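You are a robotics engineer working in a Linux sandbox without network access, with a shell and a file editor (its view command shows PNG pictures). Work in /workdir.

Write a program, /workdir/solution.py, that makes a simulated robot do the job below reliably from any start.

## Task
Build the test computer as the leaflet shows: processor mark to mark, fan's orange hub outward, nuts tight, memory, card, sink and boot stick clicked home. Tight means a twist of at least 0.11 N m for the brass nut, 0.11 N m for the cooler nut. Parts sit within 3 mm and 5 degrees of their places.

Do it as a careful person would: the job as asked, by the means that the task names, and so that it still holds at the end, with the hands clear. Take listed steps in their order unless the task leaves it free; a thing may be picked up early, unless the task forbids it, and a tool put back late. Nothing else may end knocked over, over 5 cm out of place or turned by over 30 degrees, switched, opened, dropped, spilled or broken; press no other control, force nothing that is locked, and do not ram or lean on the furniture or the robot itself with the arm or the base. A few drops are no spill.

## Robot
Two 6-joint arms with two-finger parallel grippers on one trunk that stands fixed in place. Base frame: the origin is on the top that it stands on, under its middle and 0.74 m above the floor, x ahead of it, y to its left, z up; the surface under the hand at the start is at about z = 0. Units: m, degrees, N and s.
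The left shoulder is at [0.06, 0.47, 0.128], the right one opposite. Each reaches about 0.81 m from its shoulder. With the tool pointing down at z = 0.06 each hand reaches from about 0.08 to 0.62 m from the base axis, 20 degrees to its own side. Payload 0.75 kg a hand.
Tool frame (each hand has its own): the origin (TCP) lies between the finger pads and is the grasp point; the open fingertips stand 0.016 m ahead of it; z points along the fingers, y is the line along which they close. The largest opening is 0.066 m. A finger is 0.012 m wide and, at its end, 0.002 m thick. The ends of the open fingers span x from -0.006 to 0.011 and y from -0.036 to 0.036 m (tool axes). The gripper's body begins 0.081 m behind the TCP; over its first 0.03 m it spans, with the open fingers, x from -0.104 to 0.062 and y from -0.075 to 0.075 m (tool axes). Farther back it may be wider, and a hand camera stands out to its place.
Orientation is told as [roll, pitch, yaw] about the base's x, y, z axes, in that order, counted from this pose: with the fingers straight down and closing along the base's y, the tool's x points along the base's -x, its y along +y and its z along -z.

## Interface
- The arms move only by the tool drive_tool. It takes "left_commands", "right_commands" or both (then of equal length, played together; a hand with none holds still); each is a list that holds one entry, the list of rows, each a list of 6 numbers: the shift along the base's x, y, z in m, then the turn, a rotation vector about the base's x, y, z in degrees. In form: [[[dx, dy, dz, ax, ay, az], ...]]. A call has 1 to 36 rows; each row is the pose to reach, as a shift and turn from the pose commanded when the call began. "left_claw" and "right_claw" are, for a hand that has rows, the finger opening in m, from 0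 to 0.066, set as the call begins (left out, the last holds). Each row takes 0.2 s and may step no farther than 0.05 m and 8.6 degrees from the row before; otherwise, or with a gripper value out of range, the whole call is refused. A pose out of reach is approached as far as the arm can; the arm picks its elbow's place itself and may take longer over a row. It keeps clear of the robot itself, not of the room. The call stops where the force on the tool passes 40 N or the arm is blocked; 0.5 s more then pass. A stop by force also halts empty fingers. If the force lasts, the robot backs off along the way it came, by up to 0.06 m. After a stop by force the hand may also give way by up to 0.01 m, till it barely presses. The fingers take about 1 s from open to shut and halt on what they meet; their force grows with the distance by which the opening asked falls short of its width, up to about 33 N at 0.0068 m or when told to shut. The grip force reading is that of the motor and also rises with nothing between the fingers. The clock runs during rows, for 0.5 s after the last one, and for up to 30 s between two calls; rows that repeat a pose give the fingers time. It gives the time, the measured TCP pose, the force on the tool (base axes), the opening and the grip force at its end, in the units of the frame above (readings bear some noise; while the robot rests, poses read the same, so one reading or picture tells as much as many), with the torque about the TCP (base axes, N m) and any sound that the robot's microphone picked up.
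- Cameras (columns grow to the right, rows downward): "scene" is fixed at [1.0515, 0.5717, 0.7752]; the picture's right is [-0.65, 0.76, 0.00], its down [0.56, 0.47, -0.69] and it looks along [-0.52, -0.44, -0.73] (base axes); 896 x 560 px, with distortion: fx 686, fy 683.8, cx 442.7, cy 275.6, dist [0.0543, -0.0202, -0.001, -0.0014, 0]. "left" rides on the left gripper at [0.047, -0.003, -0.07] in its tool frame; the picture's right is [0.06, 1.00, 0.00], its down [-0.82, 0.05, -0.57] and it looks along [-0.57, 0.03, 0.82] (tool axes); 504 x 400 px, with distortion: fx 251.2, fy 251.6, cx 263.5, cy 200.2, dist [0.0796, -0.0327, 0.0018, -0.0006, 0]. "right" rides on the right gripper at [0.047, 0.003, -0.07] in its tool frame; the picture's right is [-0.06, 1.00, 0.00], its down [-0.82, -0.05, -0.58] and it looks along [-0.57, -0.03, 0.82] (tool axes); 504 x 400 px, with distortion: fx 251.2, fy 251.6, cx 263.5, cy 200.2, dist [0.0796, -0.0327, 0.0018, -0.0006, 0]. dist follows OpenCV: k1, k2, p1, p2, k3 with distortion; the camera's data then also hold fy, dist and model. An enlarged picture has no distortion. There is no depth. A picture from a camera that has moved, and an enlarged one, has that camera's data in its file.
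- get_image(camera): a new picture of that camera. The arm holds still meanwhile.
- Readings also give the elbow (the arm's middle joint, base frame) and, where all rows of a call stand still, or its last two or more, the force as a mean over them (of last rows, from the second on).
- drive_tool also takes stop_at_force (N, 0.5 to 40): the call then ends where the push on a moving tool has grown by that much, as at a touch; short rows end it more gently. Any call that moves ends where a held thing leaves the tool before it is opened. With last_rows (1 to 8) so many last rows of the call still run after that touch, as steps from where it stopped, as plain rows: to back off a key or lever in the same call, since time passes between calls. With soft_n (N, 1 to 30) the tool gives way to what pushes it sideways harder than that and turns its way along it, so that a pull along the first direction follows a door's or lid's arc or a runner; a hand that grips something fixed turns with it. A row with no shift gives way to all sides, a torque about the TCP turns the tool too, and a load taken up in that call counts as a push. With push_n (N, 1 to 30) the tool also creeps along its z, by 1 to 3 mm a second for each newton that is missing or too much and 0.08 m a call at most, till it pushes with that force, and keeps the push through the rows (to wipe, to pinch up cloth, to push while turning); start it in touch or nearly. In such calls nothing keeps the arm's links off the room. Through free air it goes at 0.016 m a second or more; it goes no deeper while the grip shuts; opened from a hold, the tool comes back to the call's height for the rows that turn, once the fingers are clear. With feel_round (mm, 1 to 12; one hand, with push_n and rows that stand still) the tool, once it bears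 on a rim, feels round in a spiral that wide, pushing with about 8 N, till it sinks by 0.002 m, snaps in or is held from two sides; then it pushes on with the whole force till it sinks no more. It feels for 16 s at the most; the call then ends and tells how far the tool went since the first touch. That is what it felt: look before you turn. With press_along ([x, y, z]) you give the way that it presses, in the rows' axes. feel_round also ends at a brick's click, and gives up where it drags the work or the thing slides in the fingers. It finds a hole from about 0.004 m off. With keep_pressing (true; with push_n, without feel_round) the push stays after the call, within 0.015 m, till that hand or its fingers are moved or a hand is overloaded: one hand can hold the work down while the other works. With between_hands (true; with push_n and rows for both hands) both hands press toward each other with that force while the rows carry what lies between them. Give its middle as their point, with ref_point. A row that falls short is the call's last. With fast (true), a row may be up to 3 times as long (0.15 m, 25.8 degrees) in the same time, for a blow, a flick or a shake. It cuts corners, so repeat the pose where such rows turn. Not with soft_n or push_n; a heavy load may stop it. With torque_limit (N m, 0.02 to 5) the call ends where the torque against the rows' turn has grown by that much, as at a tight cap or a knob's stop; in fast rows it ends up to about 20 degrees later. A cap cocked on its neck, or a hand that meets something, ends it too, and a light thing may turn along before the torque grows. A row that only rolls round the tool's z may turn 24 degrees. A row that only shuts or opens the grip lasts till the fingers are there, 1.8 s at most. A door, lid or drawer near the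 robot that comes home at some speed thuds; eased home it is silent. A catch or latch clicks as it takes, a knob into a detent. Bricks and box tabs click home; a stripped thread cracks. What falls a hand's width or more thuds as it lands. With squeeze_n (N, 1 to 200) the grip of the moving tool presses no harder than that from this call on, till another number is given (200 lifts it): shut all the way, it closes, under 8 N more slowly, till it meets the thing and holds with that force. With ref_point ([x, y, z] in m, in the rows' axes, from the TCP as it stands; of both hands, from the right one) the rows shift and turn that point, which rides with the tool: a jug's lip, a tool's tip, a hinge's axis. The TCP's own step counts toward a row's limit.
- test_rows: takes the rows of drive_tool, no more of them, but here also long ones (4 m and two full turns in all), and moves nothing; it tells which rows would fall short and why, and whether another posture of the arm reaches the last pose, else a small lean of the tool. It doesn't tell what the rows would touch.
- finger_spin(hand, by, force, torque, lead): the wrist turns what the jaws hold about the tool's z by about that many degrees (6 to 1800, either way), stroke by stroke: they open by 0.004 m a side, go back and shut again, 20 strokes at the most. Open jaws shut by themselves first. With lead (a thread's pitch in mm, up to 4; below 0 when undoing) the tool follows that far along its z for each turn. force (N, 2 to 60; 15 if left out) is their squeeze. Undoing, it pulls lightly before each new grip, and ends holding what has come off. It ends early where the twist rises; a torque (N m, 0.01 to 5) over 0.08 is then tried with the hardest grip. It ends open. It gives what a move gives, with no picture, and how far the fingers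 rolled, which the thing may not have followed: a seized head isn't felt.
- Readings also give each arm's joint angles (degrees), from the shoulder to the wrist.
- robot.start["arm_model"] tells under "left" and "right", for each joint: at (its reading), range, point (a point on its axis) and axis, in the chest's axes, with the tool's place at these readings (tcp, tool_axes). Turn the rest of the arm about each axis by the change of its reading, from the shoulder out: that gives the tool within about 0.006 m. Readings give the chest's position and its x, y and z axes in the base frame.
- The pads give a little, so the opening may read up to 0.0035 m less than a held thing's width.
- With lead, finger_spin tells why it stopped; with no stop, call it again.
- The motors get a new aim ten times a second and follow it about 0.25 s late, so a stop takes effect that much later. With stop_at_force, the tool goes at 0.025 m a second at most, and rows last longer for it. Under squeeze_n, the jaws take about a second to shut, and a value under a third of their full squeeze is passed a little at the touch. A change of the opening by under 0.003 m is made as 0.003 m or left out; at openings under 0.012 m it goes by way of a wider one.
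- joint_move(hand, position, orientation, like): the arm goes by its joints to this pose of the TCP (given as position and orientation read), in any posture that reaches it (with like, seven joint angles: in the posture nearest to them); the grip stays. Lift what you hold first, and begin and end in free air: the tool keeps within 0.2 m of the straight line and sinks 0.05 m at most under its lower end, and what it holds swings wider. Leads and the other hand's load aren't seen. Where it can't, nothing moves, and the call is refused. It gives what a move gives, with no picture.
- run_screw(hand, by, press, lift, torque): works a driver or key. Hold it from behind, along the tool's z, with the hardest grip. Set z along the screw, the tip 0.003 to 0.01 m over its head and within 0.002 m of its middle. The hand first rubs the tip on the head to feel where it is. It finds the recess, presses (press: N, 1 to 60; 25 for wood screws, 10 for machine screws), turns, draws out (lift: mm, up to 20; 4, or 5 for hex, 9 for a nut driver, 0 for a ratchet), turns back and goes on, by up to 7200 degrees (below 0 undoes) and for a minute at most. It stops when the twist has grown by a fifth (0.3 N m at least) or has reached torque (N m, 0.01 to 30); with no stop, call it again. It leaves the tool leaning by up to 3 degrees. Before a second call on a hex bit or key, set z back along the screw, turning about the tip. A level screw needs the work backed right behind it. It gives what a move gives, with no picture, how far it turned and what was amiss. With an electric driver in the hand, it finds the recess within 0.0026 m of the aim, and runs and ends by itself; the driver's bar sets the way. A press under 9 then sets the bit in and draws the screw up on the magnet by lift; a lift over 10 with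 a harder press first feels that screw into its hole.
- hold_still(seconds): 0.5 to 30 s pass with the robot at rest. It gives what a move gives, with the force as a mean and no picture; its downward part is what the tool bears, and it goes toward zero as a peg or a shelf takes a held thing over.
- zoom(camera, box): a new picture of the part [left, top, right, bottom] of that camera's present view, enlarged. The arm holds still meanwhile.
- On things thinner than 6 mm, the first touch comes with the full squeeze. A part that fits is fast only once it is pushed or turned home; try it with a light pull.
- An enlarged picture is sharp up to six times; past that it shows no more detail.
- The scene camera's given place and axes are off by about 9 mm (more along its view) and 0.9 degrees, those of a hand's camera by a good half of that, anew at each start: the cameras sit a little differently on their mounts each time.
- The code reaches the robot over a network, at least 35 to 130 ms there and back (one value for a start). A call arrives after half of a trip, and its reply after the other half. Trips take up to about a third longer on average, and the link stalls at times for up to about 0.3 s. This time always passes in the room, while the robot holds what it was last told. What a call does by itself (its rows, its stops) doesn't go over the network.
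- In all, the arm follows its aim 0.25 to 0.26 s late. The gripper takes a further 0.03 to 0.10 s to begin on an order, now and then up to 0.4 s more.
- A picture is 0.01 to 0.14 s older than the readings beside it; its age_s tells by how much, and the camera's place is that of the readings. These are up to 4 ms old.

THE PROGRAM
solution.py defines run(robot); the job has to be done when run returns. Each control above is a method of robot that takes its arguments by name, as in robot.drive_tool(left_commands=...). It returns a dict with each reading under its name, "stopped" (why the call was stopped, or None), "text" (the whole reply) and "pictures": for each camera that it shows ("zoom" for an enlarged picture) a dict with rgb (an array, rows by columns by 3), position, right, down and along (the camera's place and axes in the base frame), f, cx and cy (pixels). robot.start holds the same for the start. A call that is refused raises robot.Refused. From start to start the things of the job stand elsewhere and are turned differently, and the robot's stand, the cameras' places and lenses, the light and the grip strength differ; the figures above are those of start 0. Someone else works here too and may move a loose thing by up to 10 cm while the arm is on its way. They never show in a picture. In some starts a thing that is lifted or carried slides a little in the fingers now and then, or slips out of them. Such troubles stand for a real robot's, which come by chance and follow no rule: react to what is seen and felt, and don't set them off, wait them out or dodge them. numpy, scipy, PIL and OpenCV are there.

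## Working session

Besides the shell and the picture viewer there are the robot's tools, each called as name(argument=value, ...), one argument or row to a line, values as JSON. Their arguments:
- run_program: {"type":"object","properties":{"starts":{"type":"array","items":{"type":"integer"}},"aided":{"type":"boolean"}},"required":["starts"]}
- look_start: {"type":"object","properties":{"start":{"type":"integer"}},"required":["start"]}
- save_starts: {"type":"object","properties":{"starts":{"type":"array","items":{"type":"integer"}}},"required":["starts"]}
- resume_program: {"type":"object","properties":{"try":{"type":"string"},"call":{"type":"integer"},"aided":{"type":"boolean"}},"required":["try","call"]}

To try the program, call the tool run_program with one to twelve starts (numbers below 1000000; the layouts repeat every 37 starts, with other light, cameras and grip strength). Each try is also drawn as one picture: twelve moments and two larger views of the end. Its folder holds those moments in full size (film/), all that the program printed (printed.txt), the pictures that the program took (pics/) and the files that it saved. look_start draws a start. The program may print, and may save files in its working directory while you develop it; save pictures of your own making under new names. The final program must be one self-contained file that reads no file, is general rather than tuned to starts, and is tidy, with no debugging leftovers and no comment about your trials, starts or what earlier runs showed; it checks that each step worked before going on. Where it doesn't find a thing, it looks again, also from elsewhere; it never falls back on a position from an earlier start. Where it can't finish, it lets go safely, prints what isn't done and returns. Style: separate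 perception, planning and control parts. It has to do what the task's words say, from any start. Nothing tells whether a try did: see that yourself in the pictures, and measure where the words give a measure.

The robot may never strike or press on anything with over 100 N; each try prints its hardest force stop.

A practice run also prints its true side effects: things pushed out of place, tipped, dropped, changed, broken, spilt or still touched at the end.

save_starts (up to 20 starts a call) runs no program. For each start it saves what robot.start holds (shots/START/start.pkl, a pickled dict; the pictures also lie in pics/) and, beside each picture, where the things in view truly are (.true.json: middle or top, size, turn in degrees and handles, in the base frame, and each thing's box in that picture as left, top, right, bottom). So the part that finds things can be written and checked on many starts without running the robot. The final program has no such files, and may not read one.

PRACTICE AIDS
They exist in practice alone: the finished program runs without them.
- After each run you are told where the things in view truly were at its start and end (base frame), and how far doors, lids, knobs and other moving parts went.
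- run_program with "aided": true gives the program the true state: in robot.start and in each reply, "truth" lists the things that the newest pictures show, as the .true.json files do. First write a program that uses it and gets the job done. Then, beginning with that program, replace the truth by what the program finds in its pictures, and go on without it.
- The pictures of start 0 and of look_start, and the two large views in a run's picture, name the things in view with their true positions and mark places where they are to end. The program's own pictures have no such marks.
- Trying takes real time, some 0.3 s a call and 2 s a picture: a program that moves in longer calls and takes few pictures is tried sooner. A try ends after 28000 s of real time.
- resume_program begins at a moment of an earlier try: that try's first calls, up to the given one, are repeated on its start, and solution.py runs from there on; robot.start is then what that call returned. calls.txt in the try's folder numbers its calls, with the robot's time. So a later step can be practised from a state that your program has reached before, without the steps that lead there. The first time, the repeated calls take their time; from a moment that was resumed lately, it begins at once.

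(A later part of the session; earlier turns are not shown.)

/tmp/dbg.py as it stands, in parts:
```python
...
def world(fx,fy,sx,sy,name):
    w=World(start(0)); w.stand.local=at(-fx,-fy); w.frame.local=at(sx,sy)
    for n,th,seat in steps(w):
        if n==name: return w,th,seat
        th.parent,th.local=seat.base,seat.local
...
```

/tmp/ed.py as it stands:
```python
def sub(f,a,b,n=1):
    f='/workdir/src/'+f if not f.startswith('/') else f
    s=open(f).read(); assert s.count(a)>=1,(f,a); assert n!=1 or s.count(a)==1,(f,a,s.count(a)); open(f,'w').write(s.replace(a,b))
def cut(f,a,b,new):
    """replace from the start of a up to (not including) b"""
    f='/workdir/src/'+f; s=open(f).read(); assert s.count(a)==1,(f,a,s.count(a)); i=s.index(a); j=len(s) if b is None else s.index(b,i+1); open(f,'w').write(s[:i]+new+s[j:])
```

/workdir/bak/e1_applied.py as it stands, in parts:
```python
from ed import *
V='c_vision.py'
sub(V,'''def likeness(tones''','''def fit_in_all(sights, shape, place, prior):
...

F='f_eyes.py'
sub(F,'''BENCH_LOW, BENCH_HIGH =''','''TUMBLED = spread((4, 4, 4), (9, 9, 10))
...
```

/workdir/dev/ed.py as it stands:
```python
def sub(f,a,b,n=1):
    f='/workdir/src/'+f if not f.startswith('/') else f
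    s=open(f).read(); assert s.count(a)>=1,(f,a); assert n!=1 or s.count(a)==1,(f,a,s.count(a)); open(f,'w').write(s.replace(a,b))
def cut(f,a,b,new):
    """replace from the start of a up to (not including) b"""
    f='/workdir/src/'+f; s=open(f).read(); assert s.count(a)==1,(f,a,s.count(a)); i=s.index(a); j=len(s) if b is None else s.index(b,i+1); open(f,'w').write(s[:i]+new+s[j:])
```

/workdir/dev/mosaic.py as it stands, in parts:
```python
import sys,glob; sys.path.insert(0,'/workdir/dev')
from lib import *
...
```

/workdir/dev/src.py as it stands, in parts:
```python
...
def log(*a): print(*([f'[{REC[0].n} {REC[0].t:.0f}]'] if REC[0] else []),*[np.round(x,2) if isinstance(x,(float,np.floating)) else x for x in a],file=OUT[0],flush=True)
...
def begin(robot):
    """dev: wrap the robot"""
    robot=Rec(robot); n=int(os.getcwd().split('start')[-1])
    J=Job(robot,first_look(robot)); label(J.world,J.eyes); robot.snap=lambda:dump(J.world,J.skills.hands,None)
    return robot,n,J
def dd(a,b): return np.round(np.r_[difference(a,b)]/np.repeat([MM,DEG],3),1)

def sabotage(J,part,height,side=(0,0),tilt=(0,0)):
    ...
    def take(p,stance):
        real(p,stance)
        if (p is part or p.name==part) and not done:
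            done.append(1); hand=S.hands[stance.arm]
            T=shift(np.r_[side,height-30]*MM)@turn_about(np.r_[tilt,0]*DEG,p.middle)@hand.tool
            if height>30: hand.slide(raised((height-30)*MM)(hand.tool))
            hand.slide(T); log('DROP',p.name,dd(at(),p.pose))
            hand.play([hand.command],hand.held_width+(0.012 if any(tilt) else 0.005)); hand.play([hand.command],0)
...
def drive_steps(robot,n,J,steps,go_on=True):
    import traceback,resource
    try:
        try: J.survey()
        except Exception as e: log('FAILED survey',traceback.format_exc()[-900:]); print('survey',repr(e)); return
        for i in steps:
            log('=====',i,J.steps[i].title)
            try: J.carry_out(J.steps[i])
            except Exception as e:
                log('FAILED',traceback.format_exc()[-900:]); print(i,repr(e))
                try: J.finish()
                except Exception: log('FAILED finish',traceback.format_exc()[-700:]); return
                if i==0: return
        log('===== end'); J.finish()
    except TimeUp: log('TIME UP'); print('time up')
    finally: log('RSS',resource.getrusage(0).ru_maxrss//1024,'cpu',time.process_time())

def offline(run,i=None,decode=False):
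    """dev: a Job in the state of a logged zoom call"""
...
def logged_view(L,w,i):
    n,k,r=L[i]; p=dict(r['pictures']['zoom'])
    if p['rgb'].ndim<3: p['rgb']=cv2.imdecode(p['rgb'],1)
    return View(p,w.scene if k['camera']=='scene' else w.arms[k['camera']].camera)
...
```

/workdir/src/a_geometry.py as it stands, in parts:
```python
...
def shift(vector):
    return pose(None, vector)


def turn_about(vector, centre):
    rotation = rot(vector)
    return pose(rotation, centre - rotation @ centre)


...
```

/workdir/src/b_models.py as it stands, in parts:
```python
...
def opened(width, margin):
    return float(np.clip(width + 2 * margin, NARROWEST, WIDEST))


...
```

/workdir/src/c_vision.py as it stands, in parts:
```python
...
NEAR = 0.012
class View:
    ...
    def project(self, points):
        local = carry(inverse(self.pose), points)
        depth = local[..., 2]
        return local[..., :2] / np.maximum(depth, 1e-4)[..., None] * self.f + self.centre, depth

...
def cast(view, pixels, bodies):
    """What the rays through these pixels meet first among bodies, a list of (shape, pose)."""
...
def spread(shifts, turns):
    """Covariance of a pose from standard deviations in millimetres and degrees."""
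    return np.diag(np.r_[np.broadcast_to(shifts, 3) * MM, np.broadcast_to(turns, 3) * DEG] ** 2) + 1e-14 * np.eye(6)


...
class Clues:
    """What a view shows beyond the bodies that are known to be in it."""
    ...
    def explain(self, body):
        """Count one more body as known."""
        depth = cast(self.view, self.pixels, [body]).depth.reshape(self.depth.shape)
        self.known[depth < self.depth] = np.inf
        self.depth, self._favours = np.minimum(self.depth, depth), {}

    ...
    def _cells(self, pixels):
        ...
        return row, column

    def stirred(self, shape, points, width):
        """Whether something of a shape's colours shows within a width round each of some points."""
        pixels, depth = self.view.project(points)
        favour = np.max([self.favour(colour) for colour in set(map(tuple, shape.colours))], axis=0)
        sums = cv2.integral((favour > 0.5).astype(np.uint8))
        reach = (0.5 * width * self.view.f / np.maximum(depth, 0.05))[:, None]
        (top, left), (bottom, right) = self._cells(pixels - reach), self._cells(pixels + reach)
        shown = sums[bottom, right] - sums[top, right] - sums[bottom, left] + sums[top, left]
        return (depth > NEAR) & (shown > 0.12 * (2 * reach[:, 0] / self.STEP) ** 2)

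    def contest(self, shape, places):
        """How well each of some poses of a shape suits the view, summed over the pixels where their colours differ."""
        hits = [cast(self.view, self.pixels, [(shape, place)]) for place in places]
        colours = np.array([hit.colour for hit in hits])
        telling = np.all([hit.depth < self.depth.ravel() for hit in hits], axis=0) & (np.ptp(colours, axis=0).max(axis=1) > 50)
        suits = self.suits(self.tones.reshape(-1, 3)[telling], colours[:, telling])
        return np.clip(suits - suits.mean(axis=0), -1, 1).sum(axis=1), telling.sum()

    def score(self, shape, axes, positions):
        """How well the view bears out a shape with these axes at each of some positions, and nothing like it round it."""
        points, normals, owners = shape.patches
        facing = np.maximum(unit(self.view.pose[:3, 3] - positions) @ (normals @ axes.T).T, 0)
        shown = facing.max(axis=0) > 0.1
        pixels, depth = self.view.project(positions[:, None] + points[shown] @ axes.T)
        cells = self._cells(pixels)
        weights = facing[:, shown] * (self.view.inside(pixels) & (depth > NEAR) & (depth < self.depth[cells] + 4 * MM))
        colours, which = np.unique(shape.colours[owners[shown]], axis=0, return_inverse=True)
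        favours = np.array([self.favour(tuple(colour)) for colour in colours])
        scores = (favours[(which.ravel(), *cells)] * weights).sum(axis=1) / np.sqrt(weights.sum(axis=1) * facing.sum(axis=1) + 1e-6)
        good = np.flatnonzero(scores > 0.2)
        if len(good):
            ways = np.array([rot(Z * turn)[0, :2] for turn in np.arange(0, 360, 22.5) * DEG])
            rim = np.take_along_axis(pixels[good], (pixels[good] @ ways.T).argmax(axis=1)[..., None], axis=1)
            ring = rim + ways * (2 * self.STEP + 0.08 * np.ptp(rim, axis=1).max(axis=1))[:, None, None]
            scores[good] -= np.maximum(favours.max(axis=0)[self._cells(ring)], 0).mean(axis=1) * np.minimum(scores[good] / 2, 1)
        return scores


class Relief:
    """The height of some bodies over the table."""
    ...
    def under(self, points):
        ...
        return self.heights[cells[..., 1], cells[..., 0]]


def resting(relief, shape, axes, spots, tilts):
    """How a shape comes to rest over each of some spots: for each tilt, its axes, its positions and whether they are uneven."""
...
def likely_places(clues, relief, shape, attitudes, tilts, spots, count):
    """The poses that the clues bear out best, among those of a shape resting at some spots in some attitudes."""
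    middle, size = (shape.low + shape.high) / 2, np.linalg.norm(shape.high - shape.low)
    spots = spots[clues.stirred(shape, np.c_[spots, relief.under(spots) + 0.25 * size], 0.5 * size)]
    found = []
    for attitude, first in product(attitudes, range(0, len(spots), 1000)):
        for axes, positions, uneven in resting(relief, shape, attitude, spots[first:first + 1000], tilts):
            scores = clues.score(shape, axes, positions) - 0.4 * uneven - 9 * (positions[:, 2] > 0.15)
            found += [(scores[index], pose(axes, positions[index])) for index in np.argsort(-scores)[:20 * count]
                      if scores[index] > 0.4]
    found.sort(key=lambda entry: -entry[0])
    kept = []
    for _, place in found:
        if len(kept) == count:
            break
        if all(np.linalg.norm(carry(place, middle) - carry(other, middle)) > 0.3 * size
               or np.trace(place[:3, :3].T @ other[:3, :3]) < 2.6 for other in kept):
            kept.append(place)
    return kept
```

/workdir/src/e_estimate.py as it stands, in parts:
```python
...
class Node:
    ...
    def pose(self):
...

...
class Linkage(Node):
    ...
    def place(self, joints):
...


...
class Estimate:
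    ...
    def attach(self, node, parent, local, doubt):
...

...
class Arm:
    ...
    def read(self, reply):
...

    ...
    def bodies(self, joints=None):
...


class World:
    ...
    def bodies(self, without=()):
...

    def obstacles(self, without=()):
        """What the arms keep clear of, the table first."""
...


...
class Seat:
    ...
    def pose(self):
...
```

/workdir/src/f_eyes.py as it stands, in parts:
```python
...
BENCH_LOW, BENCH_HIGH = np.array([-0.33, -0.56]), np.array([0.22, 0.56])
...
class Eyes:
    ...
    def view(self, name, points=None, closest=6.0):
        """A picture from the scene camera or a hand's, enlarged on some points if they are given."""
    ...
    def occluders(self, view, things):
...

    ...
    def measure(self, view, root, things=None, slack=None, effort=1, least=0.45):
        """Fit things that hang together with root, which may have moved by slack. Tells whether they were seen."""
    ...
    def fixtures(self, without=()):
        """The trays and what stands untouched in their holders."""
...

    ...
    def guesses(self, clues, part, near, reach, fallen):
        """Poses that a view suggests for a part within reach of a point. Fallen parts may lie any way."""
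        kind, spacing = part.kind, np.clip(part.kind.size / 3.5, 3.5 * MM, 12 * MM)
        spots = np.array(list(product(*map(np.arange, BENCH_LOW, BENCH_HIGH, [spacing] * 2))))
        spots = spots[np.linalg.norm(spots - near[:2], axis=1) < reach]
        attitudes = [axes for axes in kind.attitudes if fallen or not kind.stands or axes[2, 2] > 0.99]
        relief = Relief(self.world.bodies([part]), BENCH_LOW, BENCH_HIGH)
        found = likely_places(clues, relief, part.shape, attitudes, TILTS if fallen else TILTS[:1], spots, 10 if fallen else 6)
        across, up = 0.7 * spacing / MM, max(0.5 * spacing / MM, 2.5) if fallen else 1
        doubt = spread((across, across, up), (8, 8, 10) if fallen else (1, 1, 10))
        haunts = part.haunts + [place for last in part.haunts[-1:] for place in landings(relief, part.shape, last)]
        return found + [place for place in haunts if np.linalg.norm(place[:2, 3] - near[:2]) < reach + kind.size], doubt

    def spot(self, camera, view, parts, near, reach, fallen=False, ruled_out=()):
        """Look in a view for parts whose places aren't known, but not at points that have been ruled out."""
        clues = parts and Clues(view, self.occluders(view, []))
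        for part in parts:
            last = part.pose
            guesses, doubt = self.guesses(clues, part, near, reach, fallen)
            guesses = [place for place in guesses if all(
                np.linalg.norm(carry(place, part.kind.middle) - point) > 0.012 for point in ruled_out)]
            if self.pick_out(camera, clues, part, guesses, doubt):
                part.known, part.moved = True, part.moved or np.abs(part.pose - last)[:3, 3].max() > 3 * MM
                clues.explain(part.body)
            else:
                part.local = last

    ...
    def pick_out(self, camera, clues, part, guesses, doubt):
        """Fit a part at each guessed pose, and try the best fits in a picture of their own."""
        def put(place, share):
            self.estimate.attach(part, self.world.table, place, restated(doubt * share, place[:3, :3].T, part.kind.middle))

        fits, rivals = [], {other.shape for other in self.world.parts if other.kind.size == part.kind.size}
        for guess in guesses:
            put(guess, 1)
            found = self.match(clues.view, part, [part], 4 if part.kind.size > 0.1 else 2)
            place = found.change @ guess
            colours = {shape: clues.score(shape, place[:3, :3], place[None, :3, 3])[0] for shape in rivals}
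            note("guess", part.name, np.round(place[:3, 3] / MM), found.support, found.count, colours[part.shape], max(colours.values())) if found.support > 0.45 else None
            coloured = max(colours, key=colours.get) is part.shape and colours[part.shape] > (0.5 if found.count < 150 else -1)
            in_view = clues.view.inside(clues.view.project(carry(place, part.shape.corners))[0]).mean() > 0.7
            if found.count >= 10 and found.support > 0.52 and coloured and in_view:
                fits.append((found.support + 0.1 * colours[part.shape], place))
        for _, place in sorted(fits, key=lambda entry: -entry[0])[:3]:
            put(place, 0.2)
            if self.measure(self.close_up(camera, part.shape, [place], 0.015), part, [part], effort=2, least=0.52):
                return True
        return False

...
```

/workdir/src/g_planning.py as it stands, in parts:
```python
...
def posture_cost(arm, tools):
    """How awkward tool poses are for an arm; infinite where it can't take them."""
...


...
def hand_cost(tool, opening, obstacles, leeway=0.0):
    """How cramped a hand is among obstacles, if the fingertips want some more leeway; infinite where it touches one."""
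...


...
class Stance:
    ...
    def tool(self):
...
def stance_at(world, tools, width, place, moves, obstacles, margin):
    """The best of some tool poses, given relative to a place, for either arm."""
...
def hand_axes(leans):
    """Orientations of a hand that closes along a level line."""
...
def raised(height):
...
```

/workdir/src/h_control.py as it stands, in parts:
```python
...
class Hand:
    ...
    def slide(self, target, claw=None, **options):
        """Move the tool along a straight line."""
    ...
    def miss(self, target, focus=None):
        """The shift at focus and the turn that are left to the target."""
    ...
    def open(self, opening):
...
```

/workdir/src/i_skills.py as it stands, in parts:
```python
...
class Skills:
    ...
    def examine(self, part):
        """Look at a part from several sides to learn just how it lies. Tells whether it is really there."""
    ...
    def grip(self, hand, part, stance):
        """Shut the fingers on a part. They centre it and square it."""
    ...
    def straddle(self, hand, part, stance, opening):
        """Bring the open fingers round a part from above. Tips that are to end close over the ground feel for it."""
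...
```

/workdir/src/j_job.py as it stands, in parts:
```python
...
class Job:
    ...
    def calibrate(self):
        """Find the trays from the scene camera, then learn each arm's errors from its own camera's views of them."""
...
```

View /workdir/pics/t.png

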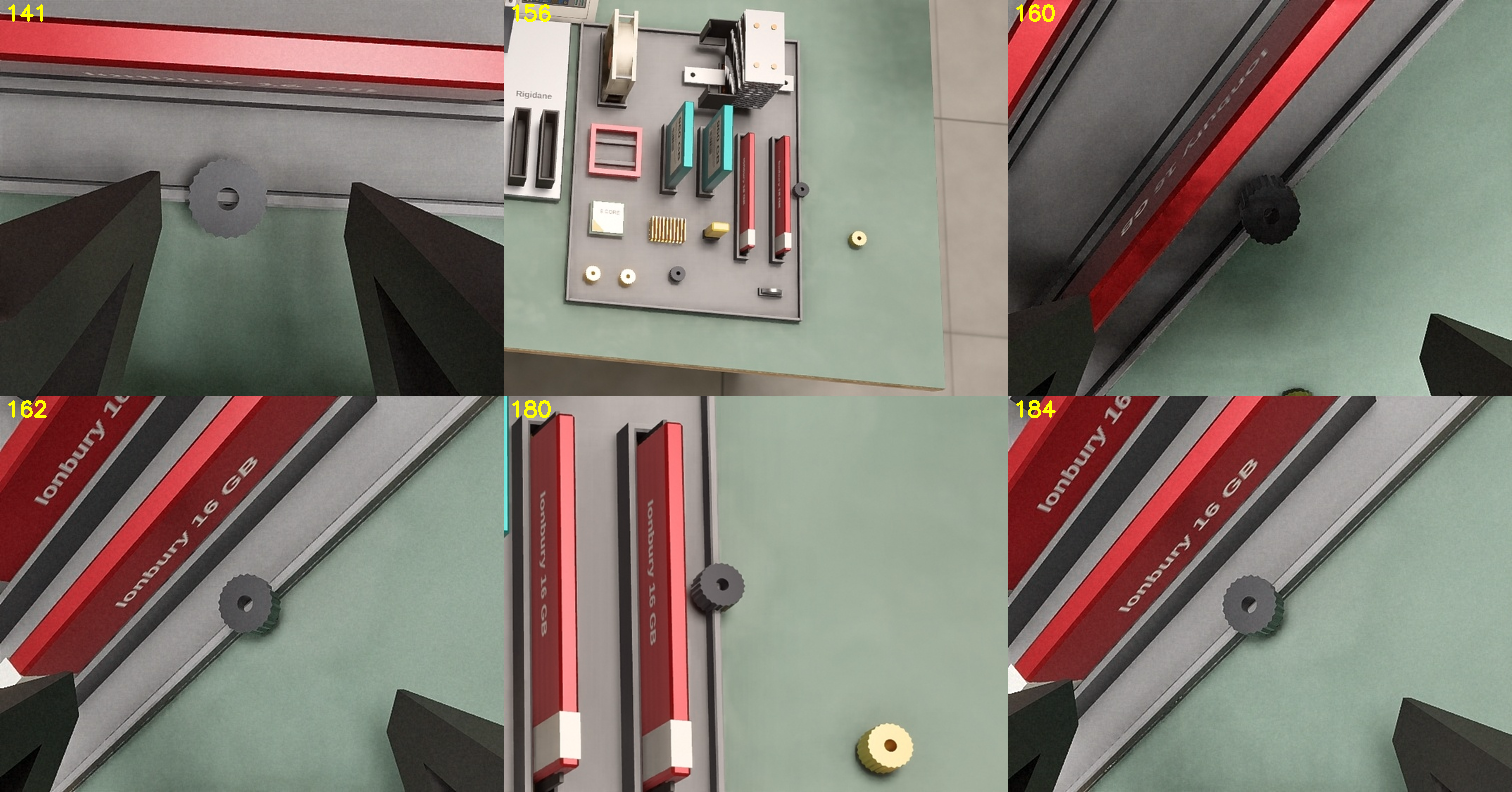

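```bash
cd /workdir; cat > /tmp/e.py <<'E'
from ed import *
sub('c_vision.py','''        """Count one more body as known."""
        depth = cast(self.view, self.pixels, [body]).depth.reshape(self.depth.shape)
        self.known[depth < self.depth] = np.inf
''','''        """Leave what a body shows to it alone."""
        depth = cast(self.view, self.pixels, [body]).depth.reshape(self.depth.shape)
        self.known[depth < self.depth + MM] = np.inf
''')
cut('c_vision.py','    def stirred(self, shape, points, width):','    def contest(','''    def stirred(self, shape, points, width, most=1500):
        """Those of some points round which, within a width, a patch of a shape's colours stands out."""
        pixels, depth = self.view.project(points)
        favour = np.max([self.favour(colour) for colour in set(map(tuple, shape.colours))], axis=0)
        sums = cv2.integral((favour > 0.5).astype(np.uint8))

        def share(half):
            reach = (half * self.view.f / np.maximum(depth, 0.05))[:, None]
            (top, left), (bottom, right) = self._cells(pixels - reach), self._cells(pixels + reach)
            return (sums[bottom, right] - sums[top, right] - sums[bottom, left] + sums[top, left]) / (2 * reach[:, 0] / self.STEP) ** 2

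        inner = share(0.5 * width)
        chosen = np.flatnonzero((depth > NEAR) & (inner > 0.12))
        return chosen[np.argsort((share(1.5 * width) - inner)[chosen])[:most]]

''')
sub('c_vision.py','''    def score(self, shape, axes, positions):
        """How well the view bears out a shape with these axes at each of some positions, and nothing like it round it."""''','''    def score(self, shape, axes, positions, contrast=0.0):
        """How well the view bears out a shape with these axes at each of some positions, and nothing like it round it.
        With contrast it counts for the shape if what is round it is quite unlike it."""''')
sub('c_vision.py','''            scores[good] -= np.maximum(favours.max(axis=0)[self._cells(ring)], 0).mean(axis=1) * np.minimum(scores[good] / 2, 1)
''','''            around = favours.max(axis=0)[self._cells(ring)]
            scores[good] -= np.maximum(around, 0).mean(axis=1) * np.minimum(scores[good] / 2, 1)
            scores[good] += contrast * np.clip(-around, 0, 1.5).mean(axis=1)
''')
sub('c_vision.py','''    for attitude, first in product(attitudes, range(0, len(spots), 1000)):
        for axes, positions, uneven in resting(relief, shape, attitude, spots[first:first + 1000], tilts):
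            scores = clues.score(shape, axes, positions) - 0.4''','''    for attitude in attitudes if len(spots) else []:
        for axes, positions, uneven in resting(relief, shape, attitude, spots, tilts):
            scores = clues.score(shape, axes, positions, 0.7) - 0.4''')
sub('f_eyes.py','''        clues = parts and Clues(view, self.occluders(view, []))
        for part in parts:
''','''        if not parts:
            return
        clues = Clues(view, self.occluders(view, []))
        for other in self.world.parts:
            if other.known and any(other.kind.size == part.kind.size for part in parts):
                clues.explain(other.body)
        for part in parts:
''')
sub('f_eyes.py','spots, 10 if fallen else 6)','spots, 10 if fallen else 8)')
sub('f_eyes.py','clues.score(shape, place[:3, :3], place[None, :3, 3])[0] for shape in rivals}','clues.score(shape, place[:3, :3], place[None, :3, 3], 0.2)[0] for shape in rivals}')
E
./py /tmp/e.py; cat > /tmp/a.py <<'E'
from src import *
def test(run,i,fallen,which='cooler_nuts'):
    L,J,w=offline(run,i); E=J.eyes
    while L[i][0]!='zoom': i+=1
    v=logged_view(L,w,i); E.measure(v,w.table,E.fixtures(),effort=2)
    nut=[p for p in getattr(w,which) if not p.known][0]
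    C=Clues(v,E.occluders(v,[]))
    for o in w.parts:
        if o.known and o.kind.size==nut.kind.size: C.explain(o.body)
    t=time.time(); G,d=E.guesses(C,nut,np.zeros(3),2,fallen); print(run,i,round(time.time()-t,1),[(*np.round(g[:3,3]/MM).astype(int).tolist(),float(round(C.score(nut.shape,g[:3,:3],g[None,:3,3],.7)[0],1))) for g in G[:6]])
test('017_start201',402,0); test('017_start201',402,1); test('017_start201',36,0); test('017_start199',44,0); test('017_start236',60,0);test('017_start236',75,0)
E
./py /tmp/a.py; sed -n 30,54p runs/017_start199/log.txt | sed 's/  */ /g' | cut -c1-100 | grep -v crept
```

```text
   #0 left trays: ok s=0.65 n=415 z=1.0 [ 0.4 -0.   0.2] [ 0.1 -0.  -0. ]
017_start201 402 0.2 [(-63, 273, 4, 1.4), (-158, 284, 0, 1.1), (-162, 291, 0, 1.0), (-187, 258, 0, 1.0), (-184, 251, 0, 1.0), (-180, 262, 0, 0.9)]
   #1 left trays: ok s=0.65 n=415 z=1.0 [ 0.4 -0.   0.2] [ 0.1 -0.  -0. ]
017_start201 402 15.7 [(-63, 273, 17, 1.7), (-69, 270, 12, 1.7), (-59, 278, 12, 1.6), (-65, 279, 12, 1.6), (-70, 275, 12, 1.5), (-65, 263, 12, 1.5)]
   #2 scene trays: ok s=0.70 n=455 z=1.2 [-0.  -0.1  0. ] [0. 0. 0.]
017_start201 36 0.1 [(149, -264, 21, 1.5), (-129, 218, 84, 1.7), (-118, 222, 84, 1.8), (152, -257, 25, 1.4), (101, -202, 50, 1.4), (-133, 215, 78, 1.4)]
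   #3 scene trays: NO s=0.30 n=280 z=1.4 [-0.  -0.2 -0. ] [ 0. -0. -0.]
017_start199 44 0.0 [(79, 507, 0, 2.8), (87, 511, 0, 1.1)]
   #4 left trays: ok s=0.74 n=277 z=1.0 [-0.1  0.6  0.3] [-0.  -0.   0.1]
017_start236 60 0.1 [(-41, 379, 4, 1.0), (21, 394, 4, 1.1), (10, 394, 4, 1.1), (-38, 368, 4, 0.8), (-34, 383, 4, 1.0), (32, 394, 4, 0.9)]
   #5 left trays: ok s=0.74 n=232 z=1.1 [0.2 0.2 0.6] [ 0.1 -0.   0.1]
017_start236 75 0.1 [(32, 445, 11, 2.4), (-282, 547, 0, 1.4), (-71, 405, 4, 1.2), (-136, 434, 4, 1.0), (-279, 540, 0, 1.1), (-140, 390, 11, 1.4)]
[24 20] #18 left cooler nut: ok s=0.70 n=141 z=0.9 [-0.7 0.7 -0.1] [ 0.1 0. -0.1]
[27 29] #19 left fingers: ok s=0.84 n=142 z=0.4 [ 0. -0. -0.] [0. 0. 0.]
[27 29] #20 left trays: ok s=0.55 n=308 z=1.6 [-0.2 0.2 -1.7] [ 0.2 -0. -0. ]
[30 38] #21 right fingers: ok s=0.95 n=136 z=1.2 [0.1 0.1 0.1] [0. 0. 0.]
[30 38] #22 right trays: ok s=0.61 n=389 z=0.8 [ 4.6 -1.2 -0.5] [ 0.7 -0.3 -0.8]
[30 38] guess cooler nut [ 55. -403. 27.] 0.46 32 0.86 0.86
[30 38] guess cooler nut [ 86. -173. -0.] 0.52 13 0.56 0.56
[31 38] #23 right cooler nut: NO s=0.31 n=101 z=3.0 [-1. 3.1 0.7] [ 0. -0.1 -0.6]
[33 44] #24 right fingers: ok s=0.92 n=136 z=0.7 [ 0. 0. -0.] [0.1 0. 0. ]
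[33 44] #25 right trays: ok s=0.62 n=477 z=1.8 [-2. -0.2 0.5] [ 0.5 -0.1 0. ]
[33 44] guess cooler nut [ 63. -238. 48.] 0.52 46 0.33 0.33
[35 50] #26 scene trays: ok s=0.67 n=515 z=0.6 [-0.1 0. -0. ] [-0. 0. -0.]
[35 50] guess video card [-151. -394. 32.] 0.74 389 1.8 1.8
[35 50] guess video card [-264. -407. 32.] 0.56 405 1.97 1.97
[35 50] guess video card [-211. -417. 47.] 0.48 298 0.98 0.98
[36 50] #27 scene video card: ok s=0.77 n=386 z=0.1 [0.2 0.4 0.2] [-0. 0.1 0. ]
[37 50] #28 scene trays: ok s=0.72 n=669 z=1.0 [ 0. 0. -0.1] [ 0. 0. -0.]
[37 50] #29 scene frame: NO s=0.00 n=0 z=0.0 [0. 0. 0.] [0. 0. 0.]
[39 80] #30 right trays: ok s=0.52 n=384 z=0.7 [0.1 1. 0.9] [ 0. -0.2 0. ]
[39 80] #31 right frame: ok s=0.63 n=101 z=0.6 [ 0.7 -0.3 -0. ] [ 0. -0. 0.1]
[41 83] #32 right trays: ok s=0.52 n=323 z=1.2 [-1.3 -0. -1.2] [-0. 0.2 -0. ]
[41 83] #33 right frame: NO s=0.00 n=0 z=0.0 [0. 0. 0.] [0. 0. 0.]
```

```bash
cd /workdir; cat > /tmp/e.py <<'E'
from ed import *
sub('c_vision.py','def stirred(self, shape, points, width, most=1500):','def stirred(self, shape, points, width):')
sub('c_vision.py','''        """Those of some points round which, within a width, a patch of a shape's colours stands out."""''','''        """Those of some points round which, within a width, a shape's colours show, the most distinct patches first."""''')
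sub('c_vision.py','[chosen])[:most]]','[chosen])]')
sub('c_vision.py','''relief.under(spots) + 0.25 * size], 0.5 * size)]''','''relief.under(spots) + 0.25 * size], 0.5 * size)[:500 if len(tilts) > 1 and size < 0.04 else 2000]]''')
sub('f_eyes.py','''        relief = Relief(self.world.bodies([part]), BENCH_LOW, BENCH_HIGH)
        found =''','''        relief = Relief(self.world.bodies([part]), BENCH_LOW, BENCH_HIGH)
        spots = spots[fallen | (relief.under(spots) < (TRAY_RIM + 1) * MM)]
        found =''')
sub('f_eyes.py','''        return found + [place for place in haunts''','''        found = [place for place in found if fallen or not kind.stands or place[2, 3] < (TRAY_RIM + 1) * MM]
        return found + [place for place in haunts''')
E
./py /tmp/e.py; grep -n "spots = spots\[clues" -B3 -A3 src/c_vision.py
```

```text
539-def likely_places(clues, relief, shape, attitudes, tilts, spots, count):
540-    """The poses that the clues bear out best, among those of a shape resting at some spots in some attitudes."""
541-    middle, size = (shape.low + shape.high) / 2, np.linalg.norm(shape.high - shape.low)
542:    spots = spots[clues.stirred(shape, np.c_[spots, relief.under(spots) + 0.25 * size], 0.5 * size)[:500 if len(tilts) > 1 and size < 0.04 else 2000]]
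543-    found = []
544-    for attitude in attitudes if len(spots) else []:
545-        for axes, positions, uneven in resting(relief, shape, attitude, spots, tilts):
```

```bash
cd /workdir; cat > /tmp/e.py <<'E'
from ed import *
sub('f_eyes.py','''        spots = spots[fallen | (relief.under(spots) < (TRAY_RIM + 1) * MM)]
''','''        if kind.stands and not fallen:
            spots = spots[relief.under(spots) < (TRAY_RIM + 1) * MM]
''')
sub('f_eyes.py','''        found = [place for place in found if fallen or not kind.stands or place[2, 3] < (TRAY_RIM + 1) * MM]
''','')
sub('c_vision.py','''    spots = spots[clues.stirred(shape, np.c_[spots, relief.under(spots) + 0.25 * size], 0.5 * size)[:500 if len(tilts) > 1 and size < 0.04 else 2000]]
    found = []
''','''    stirred = clues.stirred(shape, np.c_[spots, relief.under(spots) + 0.25 * size], 0.5 * size)
    spots, found = spots[stirred[:500 if len(tilts) > 1 and size < 0.04 else 2000]], []
''')
E
./py /tmp/e.py; sed -i 's/^test(.017_start201.,402,0).*/test("017_start201",402,0); test("017_start201",402,1); test("017_start201",36,0)/' /tmp/a.py; ./py /tmp/a.py | grep -v '#'
cat > solution.py <<'E'
import sys; sys.path.insert(0,'/workdir/dev')
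from src import *
PLAN={228:([0,5,7,11,12],[],[]),229:([0,5,7,11,12],[],[]),238:([0,8,9,4,15],[],[]),237:([0,8,9,16,17],[],[]),
      226:([0,3,4,5,6],[],[]),227:([0,13,15,16],[],[])}
def wedge(robot,n,J):
    J.calibrate(); w,S=J.world,J.skills
    nut=[p for p in w.cooler_nuts if not p.known or p.pose[1,3]>.43][0]
    w.estimate.attach(nut,w.table,at(32.5,444,5.2),spread((2,1,1),(5,8,1))); nut.known=nut.moved=True
    arm=w.arms['left']; hand=S.use(arm); log('examine',S.examine(nut),dd(at(),nut.pose))
    mid=nut.middle; w.estimate.attach(nut,w.table,at(mid[0]*1e3,mid[1]*1e3,5.2),spread((1,1,1),(3,8,1)))
    across=n==310
    tools=[pose(axes,np.array([0,0,.0095])-axes@PAD) for axes in hand_axes(np.arange(-40,41,10)) if abs(axes[int(across),1])>.99]
    st=stance_at(w,tools,15.7*MM,nut.pose,[raised(0),raised(.02)],w.obstacles([nut,w.table]),TAKING)
    log('stance',st.cost,st.tool[:3,1],st.tool[:3,2])
    S.straddle(hand,nut,st,opened(st.width,3*MM)); log('nut',dd(at(),nut.pose)); S.grip(hand,nut,st); hand.held_width=None
    T0=hand.tool.copy(); c=nut.pose[:3,3]+3*MM*Z; base=np.array(hand.reply['left_torque'])
    def go(axis,deg,lift,centre=c,side=np.zeros(3)):
        T=shift(side)@raised(lift*MM)(turn_about(axis*deg*DEG,centre)@T0)
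        if not np.isfinite(posture_cost(arm,T)): log('unreach',deg)
        hand.slide(T,free=False,longest=10*MM,shortest=4*MM)
        log('go',deg,lift,hand.miss(T)/np.repeat([MM,DEG],3),hand.force,np.array(hand.reply['left_torque'])-base,arm.opening/MM); J.eyes.view('scene',c+.03*box((-1,1),(-1,1),(0,1),None).corners)
    if n==273:
        for k,a in enumerate((20,-20,20,-20,20,-20,20,0)): go(Y,a,1+k*.9)
    if n==310:
        for a,l in ((-15,1),(-30,2),(-45,3),(0,4),(-45,6),(0,8)): go(X,a,l)
    if n==347:
        for a in (15,30,45): go(Y,a,0,np.array([c[0]+.009,c[1],.011]))
        go(Y,0,7)
    if n==384:
        for k,a in enumerate((20,-20,20,-20,20,-20,20,0)): go(X,a,1+k*.9)
    go(Y,0,14); hand.open(.024); hand.slide(raised(.04)(hand.tool)); J.eyes.view('left')
def run(robot):
    robot,n,J=begin(robot); robot.cap=480
    say=sys.stdout; sys.stdout=OUT[0]
    if n not in PLAN:
        try: wedge(robot,n,J)
        except Exception: log(__import__('traceback').format_exc())
        sys.stdout=say; return
    steps,tight,drops=PLAN[n]
    J.tighten=lambda nut:None
    try: drive_steps(robot,n,J,steps)
    finally: sys.stdout=say
    print('not done',[i for i in steps if J.steps[i] not in J.done])
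E
cat > /tmp/b.py <<'E'
from src import *
L,J,w=offline('017_start236',141); nut=w.cooler_nuts[1]; nut.local=at(32.5,444,5.2); nut.parent=w.table
for across in (0,1):
    tools=[pose(axes,np.array([0,0,.0095])-axes@PAD) for axes in hand_axes(np.arange(-40,41,10)) if abs(axes[int(across),1])>.99]
    st=stance_at(w,tools,15.7*MM,nut.pose,[raised(0),raised(.02)],w.obstacles([nut,w.table]),TAKING); print(st.arm.name,st.cost,st.tool[:3,1],st.tool[:3,2])
    for ax in (X,Y):
        print([(a,round(float(posture_cost(st.arm,T)),1),round(hand_cost(T,.0157,w.obstacles([nut,w.table])),1)) for a in (-45,-30,-20,20,30,45) for T in [raised(.003)(turn_about(ax*a*DEG,nut.pose[:3,3])@st.tool)]])
E
./py /tmp/b.py
```

```text
017_start201 402 0.2 [(-63, 273, 4, 1.4), (-158, 284, 0, 1.1), (-162, 291, 0, 1.0), (-187, 258, 0, 1.0), (-184, 251, 0, 1.0), (-180, 262, 0, 0.9)]
017_start201 402 4.7 [(-63, 273, 17, 1.7), (-69, 270, 12, 1.7), (-59, 278, 12, 1.6), (-65, 279, 12, 1.6), (-70, 275, 12, 1.5), (-65, 263, 12, 1.5)]
017_start201 36 0.1 [(-125, 218, 84, 2.1), (101, -202, 50, 1.4), (171, -330, 11, 1.4), (-133, 215, 78, 1.4), (50, 361, 4, 0.9), (-41, 364, 4, 1.0)]
left 0.7755224260424487 [-1.  0.  0.] [-0.   -0.17 -0.98]
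[(-45, 0.7, np.float64(0.1)), (-30, 0.6, 0.0), (-20, 0.6, 0.0), (20, 0.7, np.float64(2.6)), (30, 0.7, inf), (45, 0.9, inf)]
[(-45, inf, np.float64(1.0)), (-30, inf, np.float64(0.1)), (-20, 1.2, 0.0), (20, 0.9, np.float64(0.1)), (30, 1.3, np.float64(0.2)), (45, 2.8, np.float64(0.2))]Traceback (most recent call last):
  File "/tmp/b.py", line 5, in <module>
    st=stance_at(w,tools,15.7*MM,nut.pose,[raised(0),raised(.02)],w.obstacles([nut,w.table]),TAKING); print(st.arm.name,st.cost,st.tool[:3,1],st.tool[:3,2])
  File "/workdir/src/g_planning.py", line 432, in stance_at
    return best_stance(Access(arm, weightless, grasps, [place], moves, obstacles, margin) for arm in world.arms.values())
  File "/workdir/src/g_planning.py", line 424, in best_stance
    raise Trouble("no room for the hand")
src.Trouble: no room for the hand
```

```bash
cd /workdir; ./py - <<'E'
s=open('/workdir/solution.py').read()
s=s.replace("across=n==310","across=False").replace("""        for a,l in ((-15,1),(-30,2),(-45,3),(0,4),(-45,6),(0,8)): go(X,a,l)""","""        for k,a in enumerate((40,-25,40,-25,40,0)): go(Y,a,.3*k*k/1.2,c+2*MM*Z)""")
s=s.replace("for k,a in enumerate((20,-20,20,-20,20,-20,20,0)): go(X,a,1+k*.9)","for k,a in enumerate((-40,10,-40,10,-40,0)): go(X,a,1+k*1.1,c+2*MM*Z)")
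open('/workdir/solution.py','w').write(s)
E
```

```text
(no output)
```

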